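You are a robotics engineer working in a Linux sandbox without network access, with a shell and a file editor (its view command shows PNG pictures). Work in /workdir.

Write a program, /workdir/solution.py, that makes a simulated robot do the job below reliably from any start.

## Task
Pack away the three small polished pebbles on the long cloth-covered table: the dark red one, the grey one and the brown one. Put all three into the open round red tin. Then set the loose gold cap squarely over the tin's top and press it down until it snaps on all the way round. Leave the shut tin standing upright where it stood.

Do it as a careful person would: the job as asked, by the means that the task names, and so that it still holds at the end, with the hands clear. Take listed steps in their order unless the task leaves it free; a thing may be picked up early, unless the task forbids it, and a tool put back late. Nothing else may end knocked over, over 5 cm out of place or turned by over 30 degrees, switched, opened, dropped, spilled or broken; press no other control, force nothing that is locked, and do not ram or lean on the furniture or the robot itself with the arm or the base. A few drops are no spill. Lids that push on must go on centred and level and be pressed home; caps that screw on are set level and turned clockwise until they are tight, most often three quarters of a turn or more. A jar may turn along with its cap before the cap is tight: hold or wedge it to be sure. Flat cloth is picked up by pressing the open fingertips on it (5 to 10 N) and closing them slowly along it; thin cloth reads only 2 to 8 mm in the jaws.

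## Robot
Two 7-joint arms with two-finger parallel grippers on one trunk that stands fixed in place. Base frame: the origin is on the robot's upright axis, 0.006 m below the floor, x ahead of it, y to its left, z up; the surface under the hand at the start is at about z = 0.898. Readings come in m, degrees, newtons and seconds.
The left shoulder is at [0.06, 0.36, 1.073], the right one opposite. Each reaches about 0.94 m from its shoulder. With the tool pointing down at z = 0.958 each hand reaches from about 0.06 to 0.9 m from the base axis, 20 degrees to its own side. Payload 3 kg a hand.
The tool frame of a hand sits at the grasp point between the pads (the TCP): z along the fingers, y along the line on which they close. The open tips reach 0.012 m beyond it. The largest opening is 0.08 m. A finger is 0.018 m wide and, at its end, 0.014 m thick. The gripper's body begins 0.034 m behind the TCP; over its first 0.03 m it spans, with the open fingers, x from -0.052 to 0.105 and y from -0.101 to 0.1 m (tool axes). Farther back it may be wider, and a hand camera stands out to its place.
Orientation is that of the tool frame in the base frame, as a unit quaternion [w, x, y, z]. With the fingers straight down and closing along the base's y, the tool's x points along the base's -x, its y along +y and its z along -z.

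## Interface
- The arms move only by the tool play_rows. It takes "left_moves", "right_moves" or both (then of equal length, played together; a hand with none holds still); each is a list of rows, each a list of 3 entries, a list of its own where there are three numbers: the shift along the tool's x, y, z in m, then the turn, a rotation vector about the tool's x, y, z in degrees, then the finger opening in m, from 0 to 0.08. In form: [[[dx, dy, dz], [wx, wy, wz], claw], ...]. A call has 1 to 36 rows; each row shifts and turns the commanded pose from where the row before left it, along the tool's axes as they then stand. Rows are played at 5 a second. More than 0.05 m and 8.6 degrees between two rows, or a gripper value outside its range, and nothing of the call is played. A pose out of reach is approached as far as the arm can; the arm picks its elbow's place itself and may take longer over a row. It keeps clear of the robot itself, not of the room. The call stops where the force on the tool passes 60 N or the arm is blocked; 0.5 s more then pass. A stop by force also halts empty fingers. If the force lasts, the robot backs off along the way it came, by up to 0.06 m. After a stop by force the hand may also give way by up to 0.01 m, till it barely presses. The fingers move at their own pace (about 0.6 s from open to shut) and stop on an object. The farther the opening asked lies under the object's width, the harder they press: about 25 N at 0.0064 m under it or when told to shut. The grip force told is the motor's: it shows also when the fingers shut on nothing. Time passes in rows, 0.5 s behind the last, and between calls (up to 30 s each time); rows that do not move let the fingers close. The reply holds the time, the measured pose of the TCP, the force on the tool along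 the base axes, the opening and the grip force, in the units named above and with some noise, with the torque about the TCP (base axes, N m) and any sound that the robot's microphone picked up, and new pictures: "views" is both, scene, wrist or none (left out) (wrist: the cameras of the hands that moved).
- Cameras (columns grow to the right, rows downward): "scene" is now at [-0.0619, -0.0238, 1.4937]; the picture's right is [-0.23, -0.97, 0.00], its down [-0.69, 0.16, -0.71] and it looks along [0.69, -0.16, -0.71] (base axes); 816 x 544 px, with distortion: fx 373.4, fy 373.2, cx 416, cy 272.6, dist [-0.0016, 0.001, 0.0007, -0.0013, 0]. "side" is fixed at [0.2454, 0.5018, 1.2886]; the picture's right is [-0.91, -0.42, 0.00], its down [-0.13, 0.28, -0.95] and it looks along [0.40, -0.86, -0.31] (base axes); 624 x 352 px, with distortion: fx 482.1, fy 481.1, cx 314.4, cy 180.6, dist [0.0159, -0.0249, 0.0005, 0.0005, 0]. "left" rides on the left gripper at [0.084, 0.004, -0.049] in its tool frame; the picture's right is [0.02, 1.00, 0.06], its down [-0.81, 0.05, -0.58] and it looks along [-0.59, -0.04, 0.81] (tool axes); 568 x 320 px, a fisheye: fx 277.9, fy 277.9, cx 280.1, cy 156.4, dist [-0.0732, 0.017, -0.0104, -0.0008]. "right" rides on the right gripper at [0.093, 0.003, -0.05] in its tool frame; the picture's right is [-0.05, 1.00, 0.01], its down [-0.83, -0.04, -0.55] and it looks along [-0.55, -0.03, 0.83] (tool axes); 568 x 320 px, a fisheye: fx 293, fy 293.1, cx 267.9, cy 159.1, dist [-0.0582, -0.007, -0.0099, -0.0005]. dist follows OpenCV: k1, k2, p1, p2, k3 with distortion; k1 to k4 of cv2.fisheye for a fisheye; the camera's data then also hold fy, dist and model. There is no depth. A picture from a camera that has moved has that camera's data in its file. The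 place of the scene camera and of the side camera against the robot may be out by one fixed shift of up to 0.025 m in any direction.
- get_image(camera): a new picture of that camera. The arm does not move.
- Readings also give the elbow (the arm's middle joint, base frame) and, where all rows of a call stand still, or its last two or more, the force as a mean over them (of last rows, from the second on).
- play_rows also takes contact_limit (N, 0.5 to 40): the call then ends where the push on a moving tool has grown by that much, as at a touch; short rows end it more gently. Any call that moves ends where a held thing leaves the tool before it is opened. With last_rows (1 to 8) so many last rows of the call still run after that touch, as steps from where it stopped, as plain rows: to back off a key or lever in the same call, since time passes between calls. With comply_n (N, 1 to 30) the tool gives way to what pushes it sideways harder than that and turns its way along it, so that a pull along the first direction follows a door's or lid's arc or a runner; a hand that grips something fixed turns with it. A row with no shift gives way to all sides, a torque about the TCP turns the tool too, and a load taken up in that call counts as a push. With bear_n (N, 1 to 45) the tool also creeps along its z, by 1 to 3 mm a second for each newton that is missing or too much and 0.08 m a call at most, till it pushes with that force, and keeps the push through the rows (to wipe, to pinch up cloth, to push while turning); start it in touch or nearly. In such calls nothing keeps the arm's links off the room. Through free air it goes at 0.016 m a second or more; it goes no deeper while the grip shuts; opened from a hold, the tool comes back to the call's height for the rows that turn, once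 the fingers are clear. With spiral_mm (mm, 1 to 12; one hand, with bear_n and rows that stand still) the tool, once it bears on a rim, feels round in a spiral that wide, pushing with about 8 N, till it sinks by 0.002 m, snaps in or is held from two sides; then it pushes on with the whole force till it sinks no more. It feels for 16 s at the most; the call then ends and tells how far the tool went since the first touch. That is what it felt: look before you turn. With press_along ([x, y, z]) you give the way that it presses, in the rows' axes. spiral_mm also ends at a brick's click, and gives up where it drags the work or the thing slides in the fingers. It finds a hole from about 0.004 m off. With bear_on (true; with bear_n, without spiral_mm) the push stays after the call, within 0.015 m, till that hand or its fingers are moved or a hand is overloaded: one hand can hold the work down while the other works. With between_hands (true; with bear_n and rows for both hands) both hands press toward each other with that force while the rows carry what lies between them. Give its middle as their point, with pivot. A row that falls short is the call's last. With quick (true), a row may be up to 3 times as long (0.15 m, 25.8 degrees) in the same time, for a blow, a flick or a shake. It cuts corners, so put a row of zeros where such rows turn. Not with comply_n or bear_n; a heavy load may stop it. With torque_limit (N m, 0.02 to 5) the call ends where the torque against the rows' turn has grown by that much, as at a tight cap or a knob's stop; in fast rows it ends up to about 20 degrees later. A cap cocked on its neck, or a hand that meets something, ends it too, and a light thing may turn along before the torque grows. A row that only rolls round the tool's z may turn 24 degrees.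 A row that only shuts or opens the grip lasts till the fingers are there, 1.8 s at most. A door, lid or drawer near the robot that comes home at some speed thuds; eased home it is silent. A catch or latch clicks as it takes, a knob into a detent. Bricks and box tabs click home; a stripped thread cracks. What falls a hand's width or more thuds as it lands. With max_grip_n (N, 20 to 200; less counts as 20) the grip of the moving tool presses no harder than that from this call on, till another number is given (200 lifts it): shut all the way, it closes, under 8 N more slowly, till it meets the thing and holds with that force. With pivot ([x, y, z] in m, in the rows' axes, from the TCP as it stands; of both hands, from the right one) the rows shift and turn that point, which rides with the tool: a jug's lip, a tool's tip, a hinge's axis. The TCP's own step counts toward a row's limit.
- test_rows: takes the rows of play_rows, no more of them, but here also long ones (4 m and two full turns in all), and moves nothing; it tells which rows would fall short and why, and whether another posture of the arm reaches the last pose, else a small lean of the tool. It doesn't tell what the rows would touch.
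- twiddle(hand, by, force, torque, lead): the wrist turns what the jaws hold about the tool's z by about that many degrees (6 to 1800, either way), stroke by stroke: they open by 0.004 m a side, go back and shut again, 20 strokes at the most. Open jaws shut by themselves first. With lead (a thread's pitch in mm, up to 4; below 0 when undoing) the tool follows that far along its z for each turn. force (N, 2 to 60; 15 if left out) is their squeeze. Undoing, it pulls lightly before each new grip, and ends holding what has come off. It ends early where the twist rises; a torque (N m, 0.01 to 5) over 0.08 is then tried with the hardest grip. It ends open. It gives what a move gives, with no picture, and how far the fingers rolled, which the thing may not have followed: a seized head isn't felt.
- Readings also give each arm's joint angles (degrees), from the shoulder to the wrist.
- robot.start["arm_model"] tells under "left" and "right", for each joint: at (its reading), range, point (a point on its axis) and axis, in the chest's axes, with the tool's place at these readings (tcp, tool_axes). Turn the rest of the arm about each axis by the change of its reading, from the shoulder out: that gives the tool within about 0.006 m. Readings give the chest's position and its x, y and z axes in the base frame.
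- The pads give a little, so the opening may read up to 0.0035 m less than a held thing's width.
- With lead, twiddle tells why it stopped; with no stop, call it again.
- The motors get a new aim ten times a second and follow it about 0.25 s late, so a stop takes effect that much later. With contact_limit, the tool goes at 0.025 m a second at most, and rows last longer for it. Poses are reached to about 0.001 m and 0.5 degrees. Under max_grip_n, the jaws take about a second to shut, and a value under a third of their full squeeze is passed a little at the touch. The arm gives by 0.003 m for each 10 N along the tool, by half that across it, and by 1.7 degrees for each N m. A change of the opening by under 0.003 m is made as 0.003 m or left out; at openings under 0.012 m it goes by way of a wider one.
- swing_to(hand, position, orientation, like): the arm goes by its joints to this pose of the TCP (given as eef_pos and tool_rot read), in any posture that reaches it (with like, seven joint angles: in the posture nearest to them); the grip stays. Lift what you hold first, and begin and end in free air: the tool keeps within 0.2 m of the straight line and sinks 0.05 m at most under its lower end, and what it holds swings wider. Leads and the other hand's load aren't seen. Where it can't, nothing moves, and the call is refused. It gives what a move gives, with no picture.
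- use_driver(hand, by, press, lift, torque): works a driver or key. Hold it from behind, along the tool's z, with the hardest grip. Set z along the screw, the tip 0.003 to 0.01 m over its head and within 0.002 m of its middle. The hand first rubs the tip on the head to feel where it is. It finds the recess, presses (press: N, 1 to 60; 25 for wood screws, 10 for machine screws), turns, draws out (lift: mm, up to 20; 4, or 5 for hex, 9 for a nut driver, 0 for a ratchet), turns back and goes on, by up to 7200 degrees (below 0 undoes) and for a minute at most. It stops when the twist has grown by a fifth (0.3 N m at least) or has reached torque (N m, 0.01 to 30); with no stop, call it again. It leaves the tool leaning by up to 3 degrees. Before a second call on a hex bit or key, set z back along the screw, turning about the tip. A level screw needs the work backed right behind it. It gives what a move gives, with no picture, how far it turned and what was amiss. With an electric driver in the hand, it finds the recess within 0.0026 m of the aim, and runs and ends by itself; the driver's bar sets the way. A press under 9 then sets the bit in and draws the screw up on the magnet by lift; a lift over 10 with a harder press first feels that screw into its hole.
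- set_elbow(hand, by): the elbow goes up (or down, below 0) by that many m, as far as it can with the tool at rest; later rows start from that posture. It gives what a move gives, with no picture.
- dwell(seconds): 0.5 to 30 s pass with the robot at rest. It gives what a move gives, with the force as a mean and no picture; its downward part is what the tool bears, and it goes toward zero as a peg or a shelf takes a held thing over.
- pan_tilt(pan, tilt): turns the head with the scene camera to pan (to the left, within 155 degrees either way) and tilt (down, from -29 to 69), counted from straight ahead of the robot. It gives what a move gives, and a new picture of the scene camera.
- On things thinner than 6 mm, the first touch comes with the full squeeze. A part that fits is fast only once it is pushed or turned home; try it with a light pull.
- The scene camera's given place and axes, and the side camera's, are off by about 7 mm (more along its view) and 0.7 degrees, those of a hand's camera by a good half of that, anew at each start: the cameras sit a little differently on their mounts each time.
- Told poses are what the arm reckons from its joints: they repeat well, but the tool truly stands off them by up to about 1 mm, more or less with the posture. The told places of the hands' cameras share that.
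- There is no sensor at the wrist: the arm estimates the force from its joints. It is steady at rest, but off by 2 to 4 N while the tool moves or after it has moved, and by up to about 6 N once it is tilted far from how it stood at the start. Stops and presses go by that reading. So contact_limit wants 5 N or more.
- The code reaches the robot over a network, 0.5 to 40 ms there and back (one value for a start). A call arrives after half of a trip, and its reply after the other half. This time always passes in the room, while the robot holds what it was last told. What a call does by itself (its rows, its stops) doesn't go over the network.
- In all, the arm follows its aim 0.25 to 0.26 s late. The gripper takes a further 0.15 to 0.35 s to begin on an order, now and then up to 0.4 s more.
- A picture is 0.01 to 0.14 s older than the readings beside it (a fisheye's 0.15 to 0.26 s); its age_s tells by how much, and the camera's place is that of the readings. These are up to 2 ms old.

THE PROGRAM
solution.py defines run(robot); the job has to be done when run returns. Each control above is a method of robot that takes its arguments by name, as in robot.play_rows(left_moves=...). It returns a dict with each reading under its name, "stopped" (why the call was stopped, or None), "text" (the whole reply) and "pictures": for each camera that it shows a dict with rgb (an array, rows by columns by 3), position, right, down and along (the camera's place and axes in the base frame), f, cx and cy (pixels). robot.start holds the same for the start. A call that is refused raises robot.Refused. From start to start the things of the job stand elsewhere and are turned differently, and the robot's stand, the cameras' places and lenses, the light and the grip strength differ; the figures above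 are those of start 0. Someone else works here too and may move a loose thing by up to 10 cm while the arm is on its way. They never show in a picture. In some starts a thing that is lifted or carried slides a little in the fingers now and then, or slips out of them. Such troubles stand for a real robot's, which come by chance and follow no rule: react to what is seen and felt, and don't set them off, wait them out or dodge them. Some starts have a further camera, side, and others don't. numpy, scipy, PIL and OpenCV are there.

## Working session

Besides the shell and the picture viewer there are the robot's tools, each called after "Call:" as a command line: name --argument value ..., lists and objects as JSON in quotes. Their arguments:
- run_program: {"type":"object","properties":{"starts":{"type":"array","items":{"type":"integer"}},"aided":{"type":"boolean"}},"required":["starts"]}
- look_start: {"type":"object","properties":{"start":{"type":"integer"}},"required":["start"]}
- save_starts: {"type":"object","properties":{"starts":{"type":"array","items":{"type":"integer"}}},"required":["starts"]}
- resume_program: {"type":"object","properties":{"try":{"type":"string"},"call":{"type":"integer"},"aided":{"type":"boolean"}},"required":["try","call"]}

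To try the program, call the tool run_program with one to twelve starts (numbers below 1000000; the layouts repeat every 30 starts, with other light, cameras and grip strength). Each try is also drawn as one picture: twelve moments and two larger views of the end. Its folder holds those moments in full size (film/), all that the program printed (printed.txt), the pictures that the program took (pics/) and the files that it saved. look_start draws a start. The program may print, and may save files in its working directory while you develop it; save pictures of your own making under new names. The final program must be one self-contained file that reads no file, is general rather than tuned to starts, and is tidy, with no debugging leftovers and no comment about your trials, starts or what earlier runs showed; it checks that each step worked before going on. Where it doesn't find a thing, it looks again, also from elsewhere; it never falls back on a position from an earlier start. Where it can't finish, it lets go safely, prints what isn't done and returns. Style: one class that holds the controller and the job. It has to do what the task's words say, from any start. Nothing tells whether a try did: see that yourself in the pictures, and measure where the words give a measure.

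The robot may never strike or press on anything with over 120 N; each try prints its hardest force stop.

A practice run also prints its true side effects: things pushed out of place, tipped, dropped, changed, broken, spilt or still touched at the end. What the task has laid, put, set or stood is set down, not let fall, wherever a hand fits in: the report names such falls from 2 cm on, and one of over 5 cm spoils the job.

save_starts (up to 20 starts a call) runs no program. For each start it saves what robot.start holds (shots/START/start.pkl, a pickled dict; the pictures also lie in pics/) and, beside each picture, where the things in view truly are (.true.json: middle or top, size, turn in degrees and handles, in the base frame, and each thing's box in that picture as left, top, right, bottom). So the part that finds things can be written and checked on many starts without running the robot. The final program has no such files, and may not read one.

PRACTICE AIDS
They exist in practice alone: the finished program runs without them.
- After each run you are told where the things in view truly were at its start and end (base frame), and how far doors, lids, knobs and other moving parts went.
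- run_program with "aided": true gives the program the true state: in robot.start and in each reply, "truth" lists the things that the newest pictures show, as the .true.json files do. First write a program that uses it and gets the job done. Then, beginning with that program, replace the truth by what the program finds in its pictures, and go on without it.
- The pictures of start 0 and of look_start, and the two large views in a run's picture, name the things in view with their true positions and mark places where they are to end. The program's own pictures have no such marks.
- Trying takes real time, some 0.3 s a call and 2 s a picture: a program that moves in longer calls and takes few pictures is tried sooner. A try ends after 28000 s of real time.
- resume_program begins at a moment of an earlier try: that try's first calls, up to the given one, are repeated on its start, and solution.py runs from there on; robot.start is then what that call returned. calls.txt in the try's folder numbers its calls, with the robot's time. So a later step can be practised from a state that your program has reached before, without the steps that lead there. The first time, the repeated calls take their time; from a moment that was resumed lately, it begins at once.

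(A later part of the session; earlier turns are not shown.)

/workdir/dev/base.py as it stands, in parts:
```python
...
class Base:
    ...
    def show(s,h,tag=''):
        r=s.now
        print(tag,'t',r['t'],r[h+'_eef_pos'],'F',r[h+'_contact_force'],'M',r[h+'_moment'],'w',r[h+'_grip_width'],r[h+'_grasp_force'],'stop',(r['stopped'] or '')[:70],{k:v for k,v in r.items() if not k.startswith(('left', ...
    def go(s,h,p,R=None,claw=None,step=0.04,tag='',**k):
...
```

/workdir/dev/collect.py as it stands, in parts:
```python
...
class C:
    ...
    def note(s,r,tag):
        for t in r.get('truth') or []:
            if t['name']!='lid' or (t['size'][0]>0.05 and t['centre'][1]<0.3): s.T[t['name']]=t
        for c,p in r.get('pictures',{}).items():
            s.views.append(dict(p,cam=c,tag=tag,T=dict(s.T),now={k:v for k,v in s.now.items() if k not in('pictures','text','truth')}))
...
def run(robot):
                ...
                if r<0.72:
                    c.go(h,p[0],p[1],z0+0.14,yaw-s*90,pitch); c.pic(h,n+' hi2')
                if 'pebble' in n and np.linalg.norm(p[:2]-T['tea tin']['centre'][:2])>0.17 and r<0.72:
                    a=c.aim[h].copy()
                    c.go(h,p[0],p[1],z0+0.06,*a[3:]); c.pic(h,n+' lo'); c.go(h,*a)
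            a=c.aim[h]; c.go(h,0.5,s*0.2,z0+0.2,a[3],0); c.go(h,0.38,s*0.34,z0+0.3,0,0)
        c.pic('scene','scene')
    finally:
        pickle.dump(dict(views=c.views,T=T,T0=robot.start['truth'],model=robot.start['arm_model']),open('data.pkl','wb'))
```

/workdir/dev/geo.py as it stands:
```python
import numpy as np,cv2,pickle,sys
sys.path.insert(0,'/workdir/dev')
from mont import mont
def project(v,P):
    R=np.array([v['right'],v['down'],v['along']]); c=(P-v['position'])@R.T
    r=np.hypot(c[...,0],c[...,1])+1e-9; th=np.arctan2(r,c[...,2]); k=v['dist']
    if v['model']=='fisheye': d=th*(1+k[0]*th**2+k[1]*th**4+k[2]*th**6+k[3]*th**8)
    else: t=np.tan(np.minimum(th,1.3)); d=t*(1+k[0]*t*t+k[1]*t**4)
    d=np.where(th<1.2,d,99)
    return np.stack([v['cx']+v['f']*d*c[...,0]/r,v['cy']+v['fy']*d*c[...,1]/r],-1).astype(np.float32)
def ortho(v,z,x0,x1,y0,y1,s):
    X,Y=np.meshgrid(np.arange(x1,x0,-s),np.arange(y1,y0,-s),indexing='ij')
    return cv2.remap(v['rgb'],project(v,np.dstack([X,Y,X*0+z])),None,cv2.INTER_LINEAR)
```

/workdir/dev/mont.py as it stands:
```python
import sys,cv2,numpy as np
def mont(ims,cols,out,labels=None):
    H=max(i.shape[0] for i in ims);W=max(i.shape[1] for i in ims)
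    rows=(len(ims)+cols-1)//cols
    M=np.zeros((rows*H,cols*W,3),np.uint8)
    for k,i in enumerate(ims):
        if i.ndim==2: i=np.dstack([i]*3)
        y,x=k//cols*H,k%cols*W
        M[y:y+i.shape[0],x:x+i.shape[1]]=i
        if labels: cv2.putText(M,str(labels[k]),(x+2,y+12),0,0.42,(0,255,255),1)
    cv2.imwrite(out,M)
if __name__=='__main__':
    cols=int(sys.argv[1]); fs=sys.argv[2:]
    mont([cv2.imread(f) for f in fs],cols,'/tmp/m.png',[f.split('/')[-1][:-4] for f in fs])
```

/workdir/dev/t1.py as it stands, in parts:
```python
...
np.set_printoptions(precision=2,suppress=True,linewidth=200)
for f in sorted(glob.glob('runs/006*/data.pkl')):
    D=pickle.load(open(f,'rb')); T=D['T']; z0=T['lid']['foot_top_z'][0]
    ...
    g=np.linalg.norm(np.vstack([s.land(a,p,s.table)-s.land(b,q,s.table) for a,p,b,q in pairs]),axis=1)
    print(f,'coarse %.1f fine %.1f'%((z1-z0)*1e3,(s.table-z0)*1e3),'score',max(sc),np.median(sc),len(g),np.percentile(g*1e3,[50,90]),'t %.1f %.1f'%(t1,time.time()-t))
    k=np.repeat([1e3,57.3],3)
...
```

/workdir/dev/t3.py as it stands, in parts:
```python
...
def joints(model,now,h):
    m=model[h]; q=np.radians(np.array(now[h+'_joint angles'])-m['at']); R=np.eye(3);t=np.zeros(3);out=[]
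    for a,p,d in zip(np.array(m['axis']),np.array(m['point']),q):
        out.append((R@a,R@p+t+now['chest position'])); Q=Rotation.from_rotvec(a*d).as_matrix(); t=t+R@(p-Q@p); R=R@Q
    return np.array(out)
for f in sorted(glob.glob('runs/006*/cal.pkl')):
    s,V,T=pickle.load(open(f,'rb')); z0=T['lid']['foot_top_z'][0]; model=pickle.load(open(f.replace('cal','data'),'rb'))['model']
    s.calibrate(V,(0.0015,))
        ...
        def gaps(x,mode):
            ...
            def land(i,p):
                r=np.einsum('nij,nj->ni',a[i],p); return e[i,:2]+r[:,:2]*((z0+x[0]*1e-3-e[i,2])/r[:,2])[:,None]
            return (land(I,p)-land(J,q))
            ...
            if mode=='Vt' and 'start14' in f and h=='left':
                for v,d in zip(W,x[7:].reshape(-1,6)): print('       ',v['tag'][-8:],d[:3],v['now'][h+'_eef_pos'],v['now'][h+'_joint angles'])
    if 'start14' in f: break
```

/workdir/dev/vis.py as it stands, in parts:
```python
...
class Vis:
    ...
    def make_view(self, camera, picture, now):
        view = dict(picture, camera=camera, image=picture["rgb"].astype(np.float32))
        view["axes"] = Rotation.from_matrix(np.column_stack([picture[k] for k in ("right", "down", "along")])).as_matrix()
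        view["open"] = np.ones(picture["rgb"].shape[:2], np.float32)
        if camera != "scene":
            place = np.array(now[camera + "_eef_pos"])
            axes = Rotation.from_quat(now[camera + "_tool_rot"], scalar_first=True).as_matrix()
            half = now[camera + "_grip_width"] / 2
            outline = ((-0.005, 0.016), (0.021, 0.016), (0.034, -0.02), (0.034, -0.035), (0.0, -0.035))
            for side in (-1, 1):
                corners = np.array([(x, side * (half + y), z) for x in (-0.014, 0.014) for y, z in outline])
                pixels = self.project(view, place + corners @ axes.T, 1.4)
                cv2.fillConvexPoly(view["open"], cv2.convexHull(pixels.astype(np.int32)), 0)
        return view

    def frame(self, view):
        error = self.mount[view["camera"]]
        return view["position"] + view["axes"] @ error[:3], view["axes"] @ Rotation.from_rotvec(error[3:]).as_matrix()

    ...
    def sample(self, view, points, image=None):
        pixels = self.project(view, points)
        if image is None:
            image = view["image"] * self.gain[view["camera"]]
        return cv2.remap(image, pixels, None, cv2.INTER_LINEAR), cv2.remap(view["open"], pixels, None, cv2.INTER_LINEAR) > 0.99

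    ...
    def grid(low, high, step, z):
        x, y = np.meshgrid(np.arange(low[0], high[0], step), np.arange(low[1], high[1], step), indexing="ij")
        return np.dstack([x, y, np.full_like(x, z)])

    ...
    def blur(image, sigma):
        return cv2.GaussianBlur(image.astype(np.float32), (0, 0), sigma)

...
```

```bash
cd /workdir
cat > dev/t5.py <<'E'
import sys,glob,time; sys.path.insert(0,'dev')
from geo import *
from vis import *
np.set_printoptions(precision=2,suppress=True,linewidth=200)
def disc(r): return cv2.getStructuringElement(cv2.MORPH_ELLIPSE,(2*r+1,2*r+1))
def op(f,r): return cv2.morphologyEx(f,cv2.MORPH_OPEN,disc(r))
ims=[]
for f in sorted(glob.glob('runs/006*/cal.pkl'))[:4]:
    s,V,T=pickle.load(open(f,'rb')); V=[v for v in V[:13] if v['camera']!='scene']
    st=0.002; P=s.grid(s.LOW+(0.04,0.04),s.HIGH-(0.04,0.04),st,s.table+0.009)
    C=[];Wt=[]
    for v in V:
        c,ok=s.sample(v,P); eye=s.frame(v)[0]; d2=((P-eye)**2).sum(2)
        C.append(c); Wt.append(ok*((eye[2]-s.table)/d2)**2)
    C=np.array(C);Wt=np.array(Wt)
    def wq(F,q):
        o=np.argsort(F,0); w=np.cumsum(np.take_along_axis(Wt,o,0),0); k=(w<q*w[-1]).sum(0,keepdims=True)
        return np.take_along_axis(np.take_along_axis(F,o,0),k,0)[0]
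    col=np.dstack([wq(C[...,i],0.5) for i in range(3)])
    red=s.blur(wq(C[...,0]-C[...,1],0.4),1); pale=s.blur(wq(C.min(-1),0.4),0.7)
    g=[op(x-op(x,10),3) for x in (red,pale,-pale)]
    ims+= [np.clip(col*60,0,255).astype(np.uint8)[...,::-1],np.clip(g[0]*400,0,255).astype(np.uint8),np.clip(g[1]*150,0,255).astype(np.uint8)]
mont(ims,3,'/tmp/m.png')
E
python3 dev/t5.py
```

```text
(no output)
```

View /tmp/m.png

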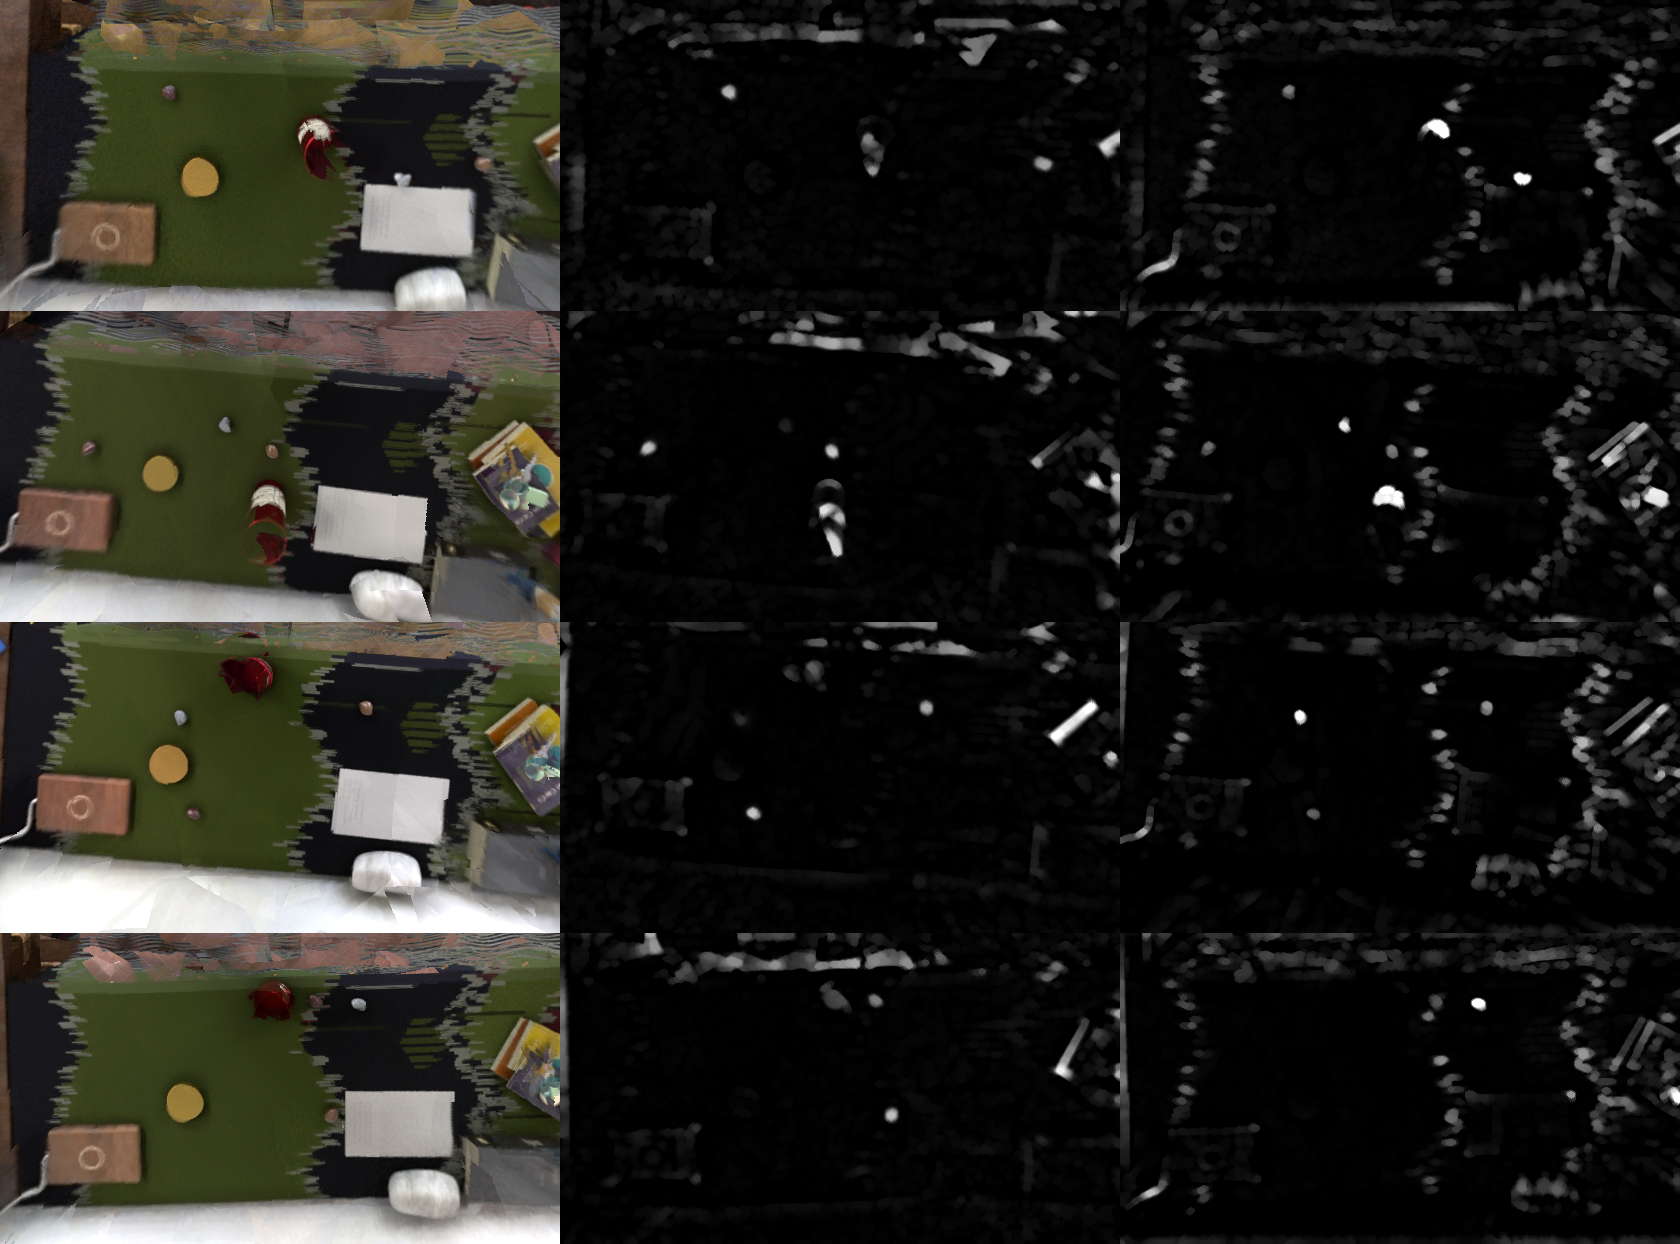

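```bash
cd /workdir; python3 - <<'E'
import cv2,sys,glob,numpy as np
sys.path.insert(0,'/workdir/dev')
from mont import mont
f=sorted(glob.glob('runs/005_start18/pics/*right.png'))
ims=[cv2.convertScaleAbs(cv2.resize(cv2.imread(x)[100:320,150:420],None,fx=3,fy=3,interpolation=cv2.INTER_CUBIC),alpha=1.5) for x in ('runs/003_start1/pics/046_right.png',f[2])]
mont(ims,2,'/tmp/m.png')
E
```

```text
(no output)
```

View /tmp/m.png

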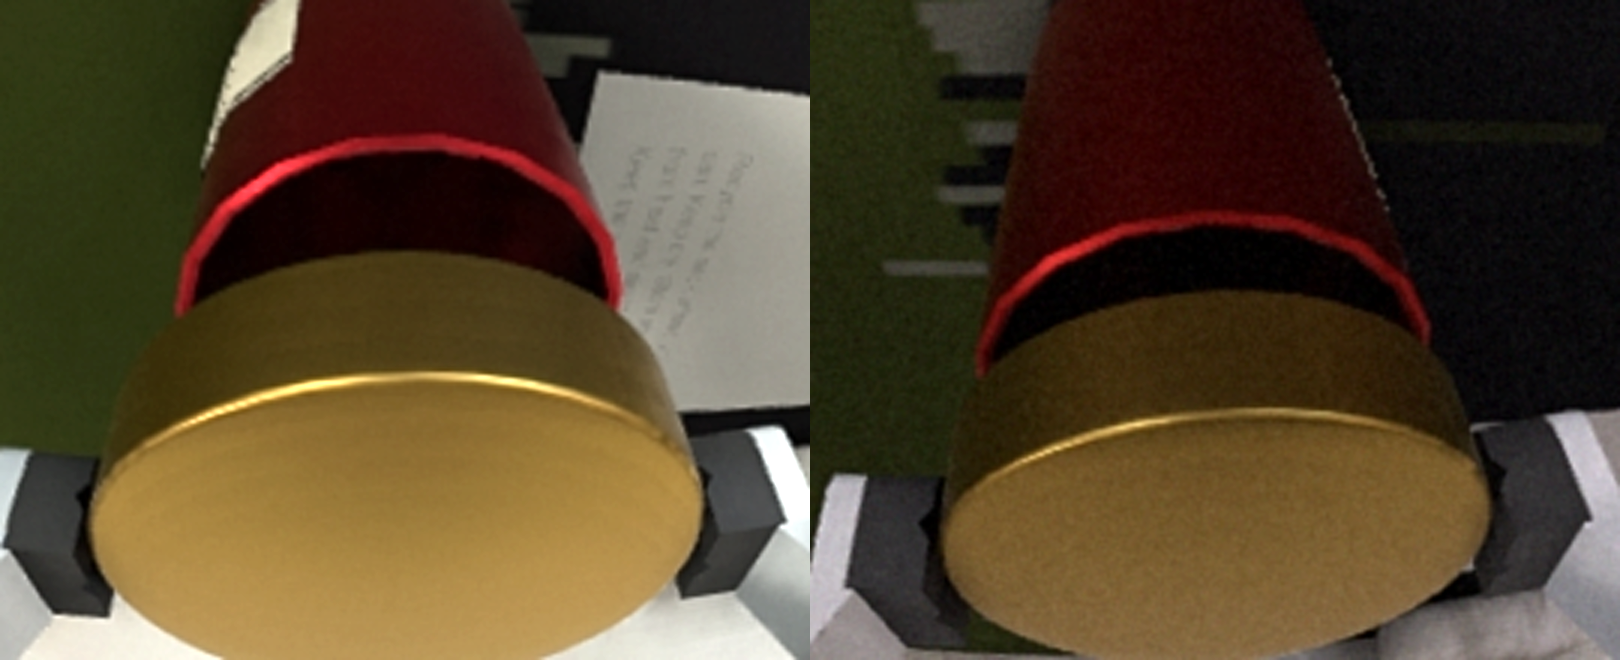

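```bash
cd /workdir; cat > dev/main.py <<'E'
"""Packs three pebbles into a tin and presses the tin's cap on."""
from types import SimpleNamespace

import cv2
import numpy as np
from scipy.optimize import least_squares
from scipy.spatial.transform import Rotation


class PebblePacker:
    """The controller and the job.

    A pose is (x, y, z, yaw, pitch) of the TCP, in m and degrees; its jaws always close level.
    A thing is an upright cylinder: kind, top (the middle of its top), radius, height and up.
    Colours are scaled so that white is neutral and the green of the cloth's green is 1.
    A step that did not work raises RuntimeError; the job then looks again and repeats it.
    """

    SIDES = {"left": 1, "right": -1}
    UP = np.array([0.0, 0.0, 1.0])
    OPEN = 0.08
    TIP = 0.012
    FINGER = 0.018
    FINGERS_ACROSS = 0.043
    FIELD = np.array([[0.36, -0.62], [1.08, 0.62]])
    CELL = 0.01
    TIN_HEIGHT_PER_RADIUS = 2.68
    CAP_HEIGHT_PER_RADIUS = 0.48
    PEBBLE_HEIGHT = 0.019
    HARDEST_PRESS = 50.0

    def __init__(self, robot):
        self.robot = robot
        self.now = robot.start
        self.arms = {hand: self.read_arm(robot.start["arm_model"][hand]) for hand in self.SIDES}
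        self.aim = {hand: self.measured(hand) for hand in self.SIDES}
        self.claw = dict.fromkeys(self.SIDES, self.OPEN)
        self.mount = {hand: np.zeros(6) for hand in self.SIDES}
        self.gain = {}
        self.hand = None
        self.held = None
        self.table = None
        self.table_felt = False
        self.front = self.wall = self.relief = None
        self.tin = self.cap = None
        self.pebbles = []
        self.wanted = {"reddish": 2, "grey": 1}
        self.least_contrast = {"reddish": 0.16, "grey": 0.8}
        self.missed = []
        self.snapped = False

    # ---- Moving the arms

    def read_arm(self, model):
        points = np.array(model["point"])
        along = np.array(model["tool_axes"][2])
        wrist = np.array(model["tcp"]) - points[5]
        turns = np.sort(-np.sign(along @ model["axis"][6]) * np.array(model["range"][6]))
        return SimpleNamespace(
            shoulder=points[1] + self.now["chest position"],
            length=np.linalg.norm(points[3] - points[1]) + np.linalg.norm(points[5] - points[3]),
            hand=wrist @ along, crank=np.linalg.norm(np.cross(wrist, along)), turns=turns)

    @staticmethod
    def axes(pose):
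        angles = np.asarray(pose, float)[..., 3:] * (1, -1)
        return Rotation.from_euler("ZY", angles, degrees=True).as_matrix() * (-1, 1, -1)

    @staticmethod
    def placed(pose, place):
        return np.concatenate([place, pose[3:]])

    @staticmethod
    def at_height(pose, z):
        return np.array([pose[0], pose[1], z, pose[3], pose[4]])

    def measured(self, hand):
        w, x, y, z = self.now[hand + "_tool_rot"]
        return np.array(self.now[hand + "_eef_pos"]), Rotation.from_quat([x, y, z, w]).as_matrix()

    def width(self):
        return self.now[self.hand + "_grip_width"]

    def force(self):
        return np.array(self.now[self.hand + "_contact_force"])

    def bearing(self, hand, place):
        away = np.asarray(place)[..., :2] - self.arms[hand].shoulder[:2]
        return np.degrees(np.arctan2(away[..., 1], away[..., 0]))

    def pose(self, hand=None):
        """The commanded pose, its yaw counted the way the wrist is wound."""
        hand = hand or self.hand
        place, axes = self.aim[hand]
        yaw, pitch, _ = Rotation.from_matrix(axes * (-1, 1, -1)).as_euler("ZYX", degrees=True)
        middle = self.bearing(hand, place) + self.arms[hand].turns.mean()
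        return np.array([*place, middle + (yaw - middle + 180) % 360 - 180, -pitch])

    def play(self, rows, **options):
        """Plays rows with the working hand; False if they were stopped."""
        for first in range(0, len(rows), 36):
            self.now = self.robot.play_rows(**{self.hand + "_moves": rows[first:first + 36]}, **options)
            self.snapped |= "snap" in str(self.now.get("heard"))
            if self.now["stopped"]:
                self.aim[self.hand] = self.measured(self.hand)
                break
        if self.held and (self.width() < 0.5 * self.held.radius or "left the tool" in str(self.now["stopped"])):
            lost, self.held = self.held, None
            lost.top[:2] = self.measured(self.hand)[0][:2]
            lost.lost = True
            raise RuntimeError(f"the {lost.kind} thing slipped out of the fingers")
        return not self.now["stopped"]

    def rest(self, count):
        return [[[0, 0, 0], [0, 0, 0], self.claw[self.hand]]] * count

    @staticmethod
    def line(start, end, step=0.03):
        count = int(max(np.linalg.norm((end - start)[:3]) / step, np.linalg.norm((end - start)[3:]) / 7)) + 1
        return np.linspace(start, end, count + 1)[1:]

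    def follow(self, poses, pressing=False, **options):
        """Takes the working hand through the poses; False if it did not get to the last."""
        place, axes = self.aim[self.hand]
        rows = []
        for pose in poses:
            turn = Rotation.from_matrix(axes.T @ self.axes(pose)).as_rotvec(degrees=True)
            turn /= max(1, np.linalg.norm(turn) / 8.5)
            rows.append([((pose[:3] - place) @ axes).tolist(), turn.tolist(), self.claw[self.hand]])
            place, axes = pose[:3], axes @ Rotation.from_rotvec(turn, degrees=True).as_matrix()
        self.aim[self.hand] = place, axes
        if not self.play(rows + self.rest(2), **options):
            return False
        reached, turned = self.measured(self.hand)
        if not pressing and (np.linalg.norm(reached - place) > 0.005 or np.abs(turned - axes).max() > 0.04):
            self.aim[self.hand] = reached, turned
            return False
        return True

    def move(self, pose, step=0.03, **options):
        return self.follow(self.line(self.pose(), np.asarray(pose, float), step), **options)

    def creep(self, pose, step=0.005, limit=8):
        """A slow move that ends at a touch; False if it did."""
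        return self.move(pose, step, contact_limit=limit)

    def settle(self, pose, tolerance=0.0003):
        """Trims what the joints' friction left between the tool and the pose."""
        for _ in range(4):
            error = self.measured(self.hand)[0] - pose[:3]
            if np.linalg.norm(error[:2]) < tolerance and abs(error[2]) < 0.001:
                return
            self.aim[self.hand] = pose[:3] + 0.8 * error, self.aim[self.hand][1]
            self.move(pose)

    def grip(self, opening):
        self.claw[self.hand] = float(min(opening, self.OPEN))
        for _ in range(4):
            before = self.width()
            self.play(self.rest(2))
            if abs(self.width() - self.claw[self.hand]) < 0.001 or abs(self.width() - before) < 0.0005:
                return

    def let_go(self, gap):
        self.held = None
        self.grip(self.width() + gap)

    # ---- Choosing poses and ways

    def links(self, hand, poses):
        """For each pose: the wrist's place, and the reach that the arm has to spare."""
        arm, along = self.arms[hand], self.axes(poses)[..., 2]
        out = poses[..., :3] - arm.hand * along - arm.shoulder
        across = out - along * (out * along).sum(-1, keepdims=True)
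        out = out - arm.crank * across / np.linalg.norm(across, axis=-1, keepdims=True)
        return arm.shoulder + out, arm.length - np.linalg.norm(out, axis=-1)

    def balls(self, hand, poses, opening):
        """Middles and radii of balls that cover the fingers (the first four), hand, camera and forearm."""
        tool = [(0, side * (opening / 2 + y), z, r) for side in (-1, 1)
                for y, z, r in ((0.008, 0.002, 0.01), (0.016, -0.02, 0.014))]
        tool += [(x, y, z, 0.018) for x in (-0.013, 0.013) for z in (-0.052, -0.085)
                 for y in np.linspace(-0.085, 0.085, 9)]
        tool += [(-0.036, 0, -0.066, 0.021), (0.06, 0, -0.085, 0.014), (0.098, 0, -0.061, 0.028),
                 (0, 0, -0.14, 0.06), (0, 0, -0.207, 0.06)]
        tool = np.array(tool)
        wrist = self.links(hand, poses)[0][:, None]
        forearm = wrist + np.linspace(0, 0.36, 5)[:, None] * (self.arms[hand].shoulder + 0.12 * self.UP - wrist)
        middles = poses[:, None, :3] + tool[:, :3] @ self.axes(poses).transpose(0, 2, 1)
        return np.concatenate([middles, forearm], 1), np.append(tool[:, 3], [0.065] * 5)

    def things(self):
        return [t for t in (self.tin, self.cap, *self.pebbles) if t and t is not self.held and not t.lost]

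    def clearance(self, hand, poses, opening, spared=()):
        """For each pose: the least gap to table, wall and things, and how deep it dips into other clutter."""
        middles, radii = self.balls(hand, poses, opening)
        gaps = [(middles[..., 2] - radii - self.table)[:, 4:],
                self.wall[2] - middles[..., :2] @ self.wall[:2] - radii - 0.008]
        for thing in self.things():
            if not any(thing is other for other in spared):
                beside = np.linalg.norm(middles[..., :2] - thing.top[:2], axis=-1) - thing.radius
                above = middles[..., 2] - thing.top[2]
                gaps.append(np.hypot(np.maximum(beside, 0), np.maximum(above, 0)) - radii)
        cells = np.rint((middles[..., :2] - self.FIELD[0]) / self.CELL).astype(int)
        cells = np.clip(cells, 0, np.array(self.relief.shape) - 1)
        dips = self.table + self.relief[cells[..., 0], cells[..., 1]] - (middles[..., 2] - radii)
        return np.concatenate(gaps, 1).min(1), np.maximum(dips, 0).max(1)

    def tip_depth(self, pitch):
        """How far the lowest edge of the fingertips lies under the TCP."""
        pitch = np.radians(np.abs(pitch))
        return self.TIP * np.cos(pitch) + self.FINGER / 2 * np.sin(pitch)

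    def travel_height(self):
        return self.table + (self.tin.height if self.tin else 0.11) + 0.05

    def choices(self, hand, point, opening, spared=()):
        """All poses with the fingertips' lowest edge level with the point, and what speaks against each."""
        low, high = self.arms[hand].turns + (15, -15) + self.bearing(hand, point)
        yaw, pitch = (a.ravel() for a in np.meshgrid(np.linspace(low, high, 50), np.arange(-45.0, 16, 5)))
        poses = np.column_stack([np.tile(point[:2], (len(yaw), 1)), point[2] + self.tip_depth(pitch), yaw, pitch])
        raised = poses.copy()
        raised[:, 2] = np.maximum(self.travel_height(), poses[:, 2] + 0.02)
        spare = np.minimum(self.links(hand, poses)[1], self.links(hand, raised)[1])
        gap, dip = self.clearance(hand, poses, opening, spared)
        cost = (np.abs(pitch) / 12 + np.maximum(pitch, 0) / 12 + np.abs(yaw - self.pose(hand)[3]) / 200
                + 100 * np.maximum(0.025 - spare, 0) + 300 * np.maximum(0.015 - gap, 0)
                + 60 * dip + 0.3 * (hand != self.hand))
        return poses, np.where((spare > 0.004) & (gap > 0.001), cost, np.inf)

    def best_pose(self, hands, point, opening, spared=()):
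        options = []
        for hand in hands:
            poses, cost = self.choices(hand, point, opening, spared)
            options.append((cost.min(), hand, poses[cost.argmin()]))
        cost, hand, pose = min(options, key=lambda option: option[0])
        if np.isinf(cost):
            raise RuntimeError(f"no hand gets to {np.round(point, 3)}")
        return hand, pose

    def plan_grasp(self, thing):
        """Hand, pose and opening to take a thing with, and whether that hand then gets it to the tin."""
        is_cap = thing.kind == "cap"
        point = np.append(thing.top[:2], max(thing.top[2] - thing.height, self.table) + 0.0025)
        options = []
        for hand in self.SIDES:
            ends, end_cost = self.choices(hand, self.tin.top - 0.01 * is_cap * self.UP, 0.03, (thing, self.tin))
            for opening in (self.OPEN,) if is_cap else (0.052, 0.04):
                poses, cost = self.choices(hand, point, opening, (thing,))
                if is_cap:
                    onward = np.where(poses[:, 4, None] == ends[:, 4], end_cost, np.inf).min(1)
                else:
                    onward = np.full(len(poses), 0.3 * end_cost.min())
                    widths = np.ptp(thing.outline @ self.axes(poses)[:, :2, 1].T, axis=0)
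                    cost = cost + 300 * (widths - widths.min()) + 1.0 * (opening < 0.05)
                cost = cost + np.minimum(onward, 9)
                best = cost.argmin()
                options.append((cost[best], hand, poses[best], opening, onward[best] < 9))
        cost, *plan = min(options, key=lambda option: option[0])
        if np.isinf(cost):
            raise RuntimeError(f"no hand gets at the {thing.kind} thing")
        return plan

    def within_reach(self, pose):
        """The pose, drawn toward the shoulder as far as it has to be."""
        pose = np.array(pose, float)
        for _ in range(40):
            if self.links(self.hand, pose)[1] > 0.003:
                break
            pose[:2] += 0.01 * (self.arms[self.hand].shoulder[:2] - pose[:2])
        return pose

    def rise(self):
        if self.pose()[2] < self.travel_height() - 0.003:
            self.move(self.within_reach(self.at_height(self.pose(), self.travel_height())), 0.02)

    def travel(self, pose):
        """Goes over everything on the table to above the pose; turns in the open if there is no room on the way."""
        self.rise()
        start, end = self.pose(), self.at_height(pose, max(pose[2], self.travel_height()))
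        way = self.line(start, end)
        gaps = self.clearance(self.hand, np.vstack([start, way]), self.claw[self.hand])[0]
        if self.links(self.hand, way)[1].min() < 0.003 or gaps.min() < min(0.015, gaps[0], gaps[-1]) - 0.002:
            y = 0.12 * self.SIDES[self.hand]
            turn_at = (-(self.front[2] - 0.1 - self.front[1] * y) / -self.front[0], y, self.travel_height() + 0.02)
            stops = [start, self.placed(start, turn_at), self.placed(end, turn_at), end]
            way = [self.within_reach(p) for a, b in zip(stops, stops[1:]) for p in self.line(a, b)]
        if not self.follow(way):
            raise RuntimeError("the hand did not get where it was sent")

    def park(self):
        if self.hand:
            self.rise()
            side = self.SIDES[self.hand]
            if self.pose()[0] > 0.63 or side * self.pose()[1] < 0:
                self.move(self.placed(self.pose(), (0.52, 0.2 * side, self.table + 0.22)), 0.04)
            self.move((0.38, 0.34 * side, self.table + 0.3, 0, 0), 0.04)
            self.hand = None

    def use(self, hand):
        if hand != self.hand:
            self.park()
            self.hand = hand

    def free_spot(self):
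        """A point on bare cloth, well away from all things, as near to both shoulders as may be."""
        points = self.grid(self.FIELD, self.CELL, self.table)
        bare = (self.relief == 0) & self.on_table(points)
        room = cv2.distanceTransform(bare.astype(np.uint8), cv2.DIST_L2, 3) * self.CELL
        for thing in self.things():
            away = np.linalg.norm(points[..., :2] - thing.top[:2], axis=-1)
            room = np.minimum(room, away - thing.radius - thing.height)
        far = np.max([np.linalg.norm(points - arm.shoulder, axis=-1) for arm in self.arms.values()], 0)
        return points.reshape(-1, 3)[np.argmin(far + 20 * np.maximum(0.07 - room, 0))]

    # ---- Cameras

    def look(self):
        """A picture of the working hand's camera, with its fingers masked."""
        picture = self.robot.get_image(camera=self.hand)["pictures"][self.hand]
        axes = Rotation.from_matrix(np.column_stack([picture[k] for k in ("right", "down", "along")])).as_matrix()
        view = SimpleNamespace(
            hand=self.hand, image=picture["rgb"].astype(np.float32), place=np.array(picture["position"]), axes=axes,
            focal=(picture["f"], picture["fy"]), centre=(picture["cx"], picture["cy"]),
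            lens=[*picture["dist"][3::-1], 1], clear=np.ones(picture["rgb"].shape[:2], np.float32))
        place, tool = self.measured(self.hand)
        profile = ((-0.004, 0.016), (0.021, 0.016), (0.034, -0.02), (0.034, -0.035), (0.0, -0.035))
        for side in (-1, 1):
            corners = np.array([(x, side * (self.width() / 2 + y), z) for x in (-0.013, 0.013) for y, z in profile])
            pixels = self.project(view, place + corners @ tool.T, np.pi)
            cv2.fillConvexPoly(view.clear, cv2.convexHull(pixels.astype(np.int32)), 0)
        return view

    def frame(self, view):
        """The camera's place and axes, corrected for how it sits on its mount."""
        error = self.mount[view.hand]
        return view.place + view.axes @ error[:3], view.axes @ Rotation.from_rotvec(error[3:]).as_matrix()

    def project(self, view, points, widest=1.03):
        eye, axes = self.frame(view)
        local = ((points - eye) @ axes).astype(np.float32)
        off = np.hypot(local[..., 0], local[..., 1]) + 1e-9
        angle = np.arctan2(off, local[..., 2])
        bent = np.where(angle < widest, angle * np.polyval(view.lens, np.minimum(angle, 1.15) ** 2), 20)
        return (local[..., :2] * (bent / off)[..., None] * view.focal + view.centre).astype(np.float32)

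    def sample(self, view, points):
        """The colours that a view has at a grid of points, and which of the points it shows."""
        pixels = self.project(view, points)
        colour = cv2.remap(view.image, pixels, None, cv2.INTER_LINEAR, borderMode=cv2.BORDER_REPLICATE)
        return colour * self.gain[view.hand], cv2.remap(view.clear, pixels, None, cv2.INTER_LINEAR) > 0.99

    def detail(self, view, points):
        """Pixels per metre of a level plane at the points."""
        away = self.frame(view)[0] - points
        return view.focal[0] * away[..., 2] / (away ** 2).sum(-1)

    @staticmethod
    def grid(field, step, z):
        x, y = np.meshgrid(*(np.arange(low, high, step) for low, high in zip(*field)), indexing="ij")
        return np.dstack([x, y, np.full_like(x, z)])

    @staticmethod
    def around(point, reach):
        return np.array([point[:2] - reach, point[:2] + reach])

    @staticmethod
    def blur(image, sigma):
        return cv2.GaussianBlur(image.astype(np.float32), (0, 0), sigma)

    def balance(self, views):
        """Sets each camera's colour gains from the white things and the green cloth that it sees."""
        for hand in self.SIDES:
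            colours = np.vstack([self.blur(v.image, 1)[::3, ::3].reshape(-1, 3) for v in views if v.hand == hand])
            least, most = colours.min(1), colours.max(1)
            pale = (most < 250) & (least > 0.7 * most)
            white = np.median(colours[pale & (least > 0.6 * np.percentile(least[pale], 99))], 0)
            colours = colours / white
            green = np.median(colours[self.is_green(colours) & (colours[:, 1] > 0.1), 1])
            self.gain[hand] = (1 / (white * green)).astype(np.float32)

    @staticmethod
    def is_green(colour):
        r, g, b = np.moveaxis(colour, -1, 0)
        return (g > 1.3 * b) & (g > 1.02 * r)

    @staticmethod
    def is_cloth(colour):
        r, g, b = np.moveaxis(colour, -1, 0)
        return (r < 1.08 * g + 0.1) & (b < g + 0.3) & (g < 2.3)

    @staticmethod
    def likeness(kind, colour):
        """From 0 to 1: how much colours are the tin's red or the cap's gold."""
        r, g, b = np.moveaxis(colour, -1, 0)
        if kind == "tin":
            return np.clip((r - 1.8 * np.maximum(g, b)) / (0.3 * r + 0.05), 0, 1)
        return np.clip(np.min([(r - 0.98 * g) / 0.14, (1.9 * g - r) / 0.3, (0.78 * g - b) / 0.15], 0) / (g + 0.2), 0, 1)

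    # ---- The table, and how the cameras sit

    def texture(self, view, points, step):
        colour, seen = self.sample(view, points)
        grey, weight = np.log(colour.sum(2) + 1), seen.astype(np.float32)
        fine, wide = (self.blur(grey * weight, s) / (self.blur(weight, s) + 1e-6) for s in (1, 6))
        return (fine - wide) * weight, seen & self.is_cloth(self.blur(colour, 0.003 / step))

    def sweep_table(self, views, heights):
        """The height at which the views agree best on the cloth's pattern."""
        scores = []
        for z in heights:
            points = self.grid(self.FIELD + ((0.14, 0), (0, 0)), 0.005, z)
            maps = [np.clip(t, -0.2, 0.2) * usable for t, usable in (self.texture(v, points, 0.005) for v in views)]
            scores.append((sum(maps) ** 2).sum() / (sum((m ** 2).sum() for m in maps) + 1e-9))
        return heights[np.argmax(scores)]

    def match(self, views, step):
        """Spots of the cloth's pattern in two views each: the views' numbers and the rays in their cameras."""
        points = self.grid(self.FIELD, step, self.table)
        maps, details, numbers, rays = [], [], [], []
        for view in views:
            texture, usable = self.texture(view, points, step)
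            maps.append(np.clip(128 + 250 * texture, 0, 255).astype(np.uint8))
            usable = cv2.erode(usable.astype(np.uint8), np.ones((19, 19), np.uint8), borderValue=0)
            details.append(usable * self.detail(view, points))
        frames, sharpest = [self.frame(v) for v in views], np.argmax(details, 0)
        for i, first in enumerate(maps):
            mask = (details[i] > 0) & (sharpest == i) & (cv2.cornerMinEigenVal(first, 11) > 0.001)
            corners = cv2.goodFeaturesToTrack(first, 120, 0.02, 7, mask=mask.astype(np.uint8), blockSize=11)
            corners = np.zeros((0, 2), np.float32) if corners is None else corners[:, 0]
            for j, second in enumerate(maps):
                starts = corners[details[j][tuple(corners.astype(int).T[::-1])] > 0.4 / step]
                if j == i or len(starts) == 0:
                    continue
                ends, found, _ = cv2.calcOpticalFlowPyrLK(
                    first, second, starts, None, winSize=(17, 17), maxLevel=2 * (step > 0.002))
                for pair in np.stack([starts, ends], 1)[found[:, 0] > 0]:
                    patches = [cv2.getRectSubPix(m, (17, 17), at.tolist()) for m, at in zip((first, second), pair)]
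                    if cv2.matchTemplate(*patches, cv2.TM_CCOEFF_NORMED).item() > 0.8:
                        spots = [np.append(self.FIELD[0] + step * at[::-1], self.table) for at in pair]
                        numbers.append((i, j))
                        rays.append([(spot - frames[k][0]) @ frames[k][1] for k, spot in zip((i, j), spots)])
        if len(numbers) < 20:
            raise RuntimeError("the cloth's pattern was not found")
        return np.array(numbers), np.array(rays)

    def calibrate(self, views, steps):
        """Fits the cameras' mounts, the table's height and a small error of the arm in each view."""
        hands = list(self.SIDES)
        owner = [hands.index(v.hand) for v in views]
        places, told = np.array([v.place for v in views]), np.array([v.axes for v in views])
        mount_spread, arm_spread = np.repeat((0.004, 0.007), 3), np.repeat((0.0004, 0.001), 3)
        table_spread = 0.0001 if self.table_felt else 0.02

        def misfit(values, numbers, rays, step):
            error = (values[1:13].reshape(2, 6) * mount_spread)[owner] + values[13:].reshape(-1, 6) * arm_spread
            eyes = (places + np.einsum("nij,nj->ni", told, error[:, :3]))[numbers]
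            rays = np.einsum("nkij,nkj->nki", (told @ Rotation.from_rotvec(error[:, 3:]).as_matrix())[numbers], rays)
            spots = eyes + rays * (self.table + values[0] * table_spread - eyes[..., 2:]) / rays[..., 2:]
            gaps = (spots[:, 0, :2] - spots[:, 1, :2]) / (0.4 * step)
            return np.append(0.6 * gaps / (1 + (gaps ** 2).sum(1, keepdims=True)) ** 0.4, values)

        for step in steps:
            guess = np.concatenate([[0], *(self.mount[h] / mount_spread for h in hands), np.zeros(6 * len(views))])
            values = least_squares(misfit, guess, args=(*self.match(views, step), step), max_nfev=25).x
            self.mount = dict(zip(hands, values[1:13].reshape(2, 6) * mount_spread))
            self.table += values[0] * table_spread

    def map_table(self, views):
        """Finds the table's front edge, the wall, and how high the clutter can be at most."""
        points = self.grid(self.FIELD, 0.004, self.table)
        colours, seen = (np.array(a) for a in zip(*(self.sample(v, points) for v in views)))
        votes = (self.is_green(np.array([self.blur(c, 1) for c in colours])) & self.is_cloth(colours) & seen).sum(0)
        green = (votes >= 2) & (votes > 0.8 * seen.sum(0))
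        green = points[self.opened(green.astype(np.uint8), 3) > 0][:, :2]
        edges = []
        for middle in (180, 0):
            angles = np.radians(middle + np.arange(-25, 25.5, 0.5))
            normals = np.column_stack([np.cos(angles), np.sin(angles)])
            ends = np.percentile(green @ normals.T, 99.8, axis=0)
            best = np.argmin(ends - normals @ green.mean(0))
            edges.append(np.append(normals[best], ends[best] + 0.004))
        self.front, self.wall = edges
        self.relief = np.full(self.grid(self.FIELD, self.CELL, 0).shape[:2], 0.2)
        for height in np.arange(19, -1, -1) * 0.01:
            points = self.grid(self.FIELD, self.CELL, self.table + height)
            votes = sum(self.is_cloth(colour) & seen for colour, seen in (self.sample(v, points) for v in views))
            self.relief[votes >= 2] = height
        self.relief[~self.on_table(points)] = 0
        for thing in self.things():
            self.relief[np.linalg.norm(points[..., :2] - thing.top[:2], axis=-1) < thing.radius + thing.height] = 0

    def on_table(self, points):
        return (points[..., :2] @ self.front[:2] < self.front[2]) & (points[..., :2] @ self.wall[:2] < self.wall[2])

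    def feel_table(self):
        spot = self.free_spot()
        hand, pose = self.best_pose([self.hand], spot, self.OPEN)
        self.travel(pose)
        if self.creep(pose + (0, 0, 0.012, 0, 0)) and not self.creep(pose - (0, 0, 0.012, 0, 0), 0.0015, 6):
            felt = self.measured(hand)[0][2] - self.tip_depth(pose[4])
            if abs(felt - self.table) < 0.008:
                self.table, self.table_felt = felt, True
        self.rise()

    # ---- Finding the tin and the cap

    def spot_round(self, kind, views, field, sizes):
        """The place in the field, and the (radius, height, base) of those given, that look most like such a disc."""
        step, best, best_score = 0.003, None, 0.45
        reach = np.hypot(*np.mgrid[-20:21, -20:21]) * step
        for radius, height, base in sizes:
            points = self.grid(field, step, base + height)
            alike = weights = 0
            for view in views:
                colour, seen = self.sample(view, points)
                weight = seen * (self.detail(view, points) / 500) ** 2
                alike, weights = alike + weight * self.likeness(kind, colour), weights + weight
            inside, outside = (
                cv2.filter2D(alike, -1, mask / mask.sum()) / (cv2.filter2D(weights, -1, mask / mask.sum()) + 0.05)
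                for mask in (reach < radius, (reach > radius + 0.002) & (reach < radius + 0.016)))
            score = inside - outside
            if self.wall is not None:
                score *= self.on_table(points)
            if score.max() > best_score:
                best_score = score.max()
                best = SimpleNamespace(kind=kind, top=points.reshape(-1, 3)[score.argmax()].copy(), radius=radius,
                                       height=height, up=self.UP, lost=False)
        return best

    def edge_rays(self, thing, view, band):
        """Rays to the thing's outline within a band of where it should be: eye, ray, on its foot or not, slant."""
        eye = self.frame(view)[0]
        angles = np.linspace(0, 2 * np.pi, 360, endpoint=False)[:, None]
        first = np.cross(thing.up, (0, 1, 0)) / np.hypot(thing.up[0], thing.up[2])
        out = np.cos(angles) * first + np.sin(angles) * np.cross(thing.up, first)
        ring = thing.top + thing.radius * out
        foot = (((eye - ring) * out).sum(1) > 0)[2::5].repeat(5) & (thing.kind == "cap")
        ring -= np.outer(foot, thing.height * thing.up)
        slant = np.maximum(np.cos(np.arctan2(((eye - ring) * out).sum(1), (eye - ring) @ thing.up)), 0.25)
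        shifts = np.arange(-band - 0.001, band + 0.0011, 0.0002)
        points = ring[:, None] + (out / slant[:, None])[:, None] * shifts[:, None]
        colour = self.sample(view, points)[0].reshape(72, 5, -1, 3).mean(1)
        colour = cv2.GaussianBlur(colour, (9, 1), 1.5)
        alike = self.likeness(thing.kind, colour)
        if thing.kind == "tin":
            edge = -np.gradient(colour[..., 0] - colour[..., 1], axis=1)
        elif band > 0.0015:
            edge = -np.gradient(cv2.GaussianBlur(alike, (15, 1), 3), axis=1)
        else:
            edge = np.linalg.norm(np.gradient(colour, axis=1), axis=2)
        rows, peak = np.arange(72), edge[:, 5:-5].argmax(1) + 5
        near = np.maximum(edge - 0.7 * edge[rows, peak, None], 0) * (np.abs(np.arange(len(shifts)) - peak[:, None]) < 4)
        spots = (points[2::5] * (near + 1e-12)[..., None]).sum(1) / (near + 1e-12).sum(1)[:, None]
        pixels = self.project(view, spots)
        good = ((edge[rows, peak] > 0.025) & (alike[rows, peak - 5] > 0.4) & (peak > 5) & (peak < len(shifts) - 6)
                & (pixels > 3).all(1) & (pixels < np.array(view.clear.shape[::-1]) - 4).all(1))
        return np.column_stack([np.tile(eye, (72, 1)), spots - eye, foot[2::5], slant[2::5]])[good]

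    def fit_round(self, guess, views, z=0.01, size=0.003, tilt=0.0, bands=(0.005, 0.0025, 0.0012, 0.0012)):
        """Fits the tin's rim or the cap's outline to the views; None if they do not show it near the guess.

        z, size and tilt tell how far the guess may be off in these.
        """
        is_cap = guess.kind == "cap"
        spread = np.array([0.02, 0.02, z, size, size * is_cap / 3, tilt, tilt])
        fillet = 0.025 * guess.radius * is_cap

        def shaped(values):
            change = values * spread
            up = guess.up + (*change[5:], 0)
            radius = guess.radius + change[3]
            return SimpleNamespace(kind=guess.kind, top=guess.top + change[:3], radius=radius, lost=False,
                                   height=guess.height * radius / guess.radius + change[4], up=up / np.linalg.norm(up))

        def gaps(thing, edges):
            eyes, rays, foot, slant = edges[:, :3], edges[:, 3:6], edges[:, 6], edges[:, 7]
            rounded = fillet * (1 - foot)
            offsets = eyes - thing.top + np.outer(foot * thing.height + rounded, thing.up)
            hits = offsets - rays * ((offsets @ thing.up) / (rays @ thing.up))[:, None]
            metres = (np.linalg.norm(hits, axis=1) - thing.radius + rounded) * slant - rounded
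            return metres * views[0].focal[0] / np.linalg.norm(rays, axis=1)

        def misfit(values, edges, scale):
            pixels = gaps(shaped(values), edges) / scale
            return np.append(pixels / (1 + pixels ** 2) ** 0.4, values)

        values, thing = np.zeros(7), guess
        for band in bands:
            edges = np.vstack([self.edge_rays(thing, view, band) for view in views])
            if len(edges) < 15:
                return None
            values = least_squares(misfit, values, args=(edges, band / 0.0015), x_scale="jac").x
            thing = shaped(values)
        fitting = np.abs(gaps(thing, edges)) < 1.2
        thing.quality = (int(fitting.sum()), len(fitting), float(np.median(np.abs(gaps(thing, edges))).round(2)))
        return thing if fitting.sum() >= 22 and fitting.mean() > 0.55 else None

    def find_tin(self, views, field):
        if self.tin:
            sizes = [(self.tin.radius, self.tin.height, self.table)]
        else:
            sizes = [(r, self.TIN_HEIGHT_PER_RADIUS * r, self.table) for r in np.arange(0.023, 0.04, 0.0015)]
        guess = self.spot_round("tin", views, field, sizes)
        tin = guess and self.fit_round(guess, views, *((0.001, 0.0003) if self.tin else (0.01, 0.003)))
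        if tin:
            tin.height = tin.top[2] - self.table
        return tin

    def find_cap(self, views, field):
        """Looks for the cap on the table and on the tin."""
        radius = self.cap.radius if self.cap else 1.07 * self.tin.radius
        height = self.cap.height if self.cap else self.CAP_HEIGHT_PER_RADIUS * radius
        for area, base in ((self.around(self.tin.top, 0.06), self.tin.top[2] - height / 2), (field, self.table)):
            guess = self.spot_round("cap", views, area, [(radius, height, base)])
            cap = guess and self.fit_round(guess, views, 0.005, 0.0003 if self.cap else 0.003, 0.1)
            if cap and abs(cap.top[2] - guess.top[2]) < 0.02:
                return cap
        return None

    # ---- Finding the pebbles

    @staticmethod
    def opened(image, radius):
        disc = cv2.getStructuringElement(cv2.MORPH_ELLIPSE, (2 * radius + 1, 2 * radius + 1))
        return cv2.morphologyEx(image, cv2.MORPH_OPEN, disc)

    def hidden(self, view, points):
        """Which points the tin or the cap hides in a view."""
        eye = self.frame(view)[0]
        rays = eye - points
        mask = np.zeros(points.shape[:2], bool)
        for thing in self.things():
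            if thing.kind in ("tin", "cap"):
                away = thing.top - points
                share = (away[..., :2] * rays[..., :2]).sum(-1) / ((rays[..., :2] ** 2).sum(-1) + 1e-9)
                share = np.clip(share, (self.table - points[..., 2]) / rays[..., 2], away[..., 2] / rays[..., 2])
                mask |= np.linalg.norm((away - share[..., None] * rays)[..., :2], axis=-1) < thing.radius + 0.004
        return mask

    def fuse(self, views, points):
        """Redness, paleness and being cloth at the points, as most of the views that show them agree."""
        layers, weights = [], []
        for view in views:
            colour, seen = self.sample(view, points)
            colour = self.blur(colour, 0.8)
            layers.append([colour[..., 0] - colour[..., 1], colour.min(2), self.is_cloth(colour)])
            weights.append((seen & ~self.hidden(view, points)) * self.detail(view, points) ** 2)
        fused = []
        for layer in np.array(layers, np.float32).swapaxes(0, 1):
            order = np.argsort(layer, 0)
            summed = np.cumsum(np.take_along_axis(np.array(weights), order, 0), 0)
            pick = np.take_along_axis(order, (summed < 0.4 * summed[-1]).sum(0, keepdims=True), 0)
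            fused.append(np.take_along_axis(layer, pick, 0)[0] * (summed[-1] > 0))
        return fused

    def find_pebbles(self, views, field):
        """Small round patches that are reddish (the dark red and the brown pebble) or grey, the likeliest first."""
        step = 0.0015
        points = self.grid(field, step, self.table + self.PEBBLE_HEIGHT / 2)
        red, pale, cloth = self.fuse(views, points)
        found = []
        for kind, layer in (("reddish", self.blur(red, 0.8)), ("grey", pale)):
            lift = self.opened(layer - self.opened(layer, 14), 3)
            peaks = self.opened(lift, 4) * self.on_table(points)
            for _ in range(40):
                peak = np.unravel_index(peaks.argmax(), peaks.shape)
                contrast = peaks[peak]
                if contrast < self.least_contrast[kind]:
                    break
                share = 0.45 if kind == "reddish" else 0.65
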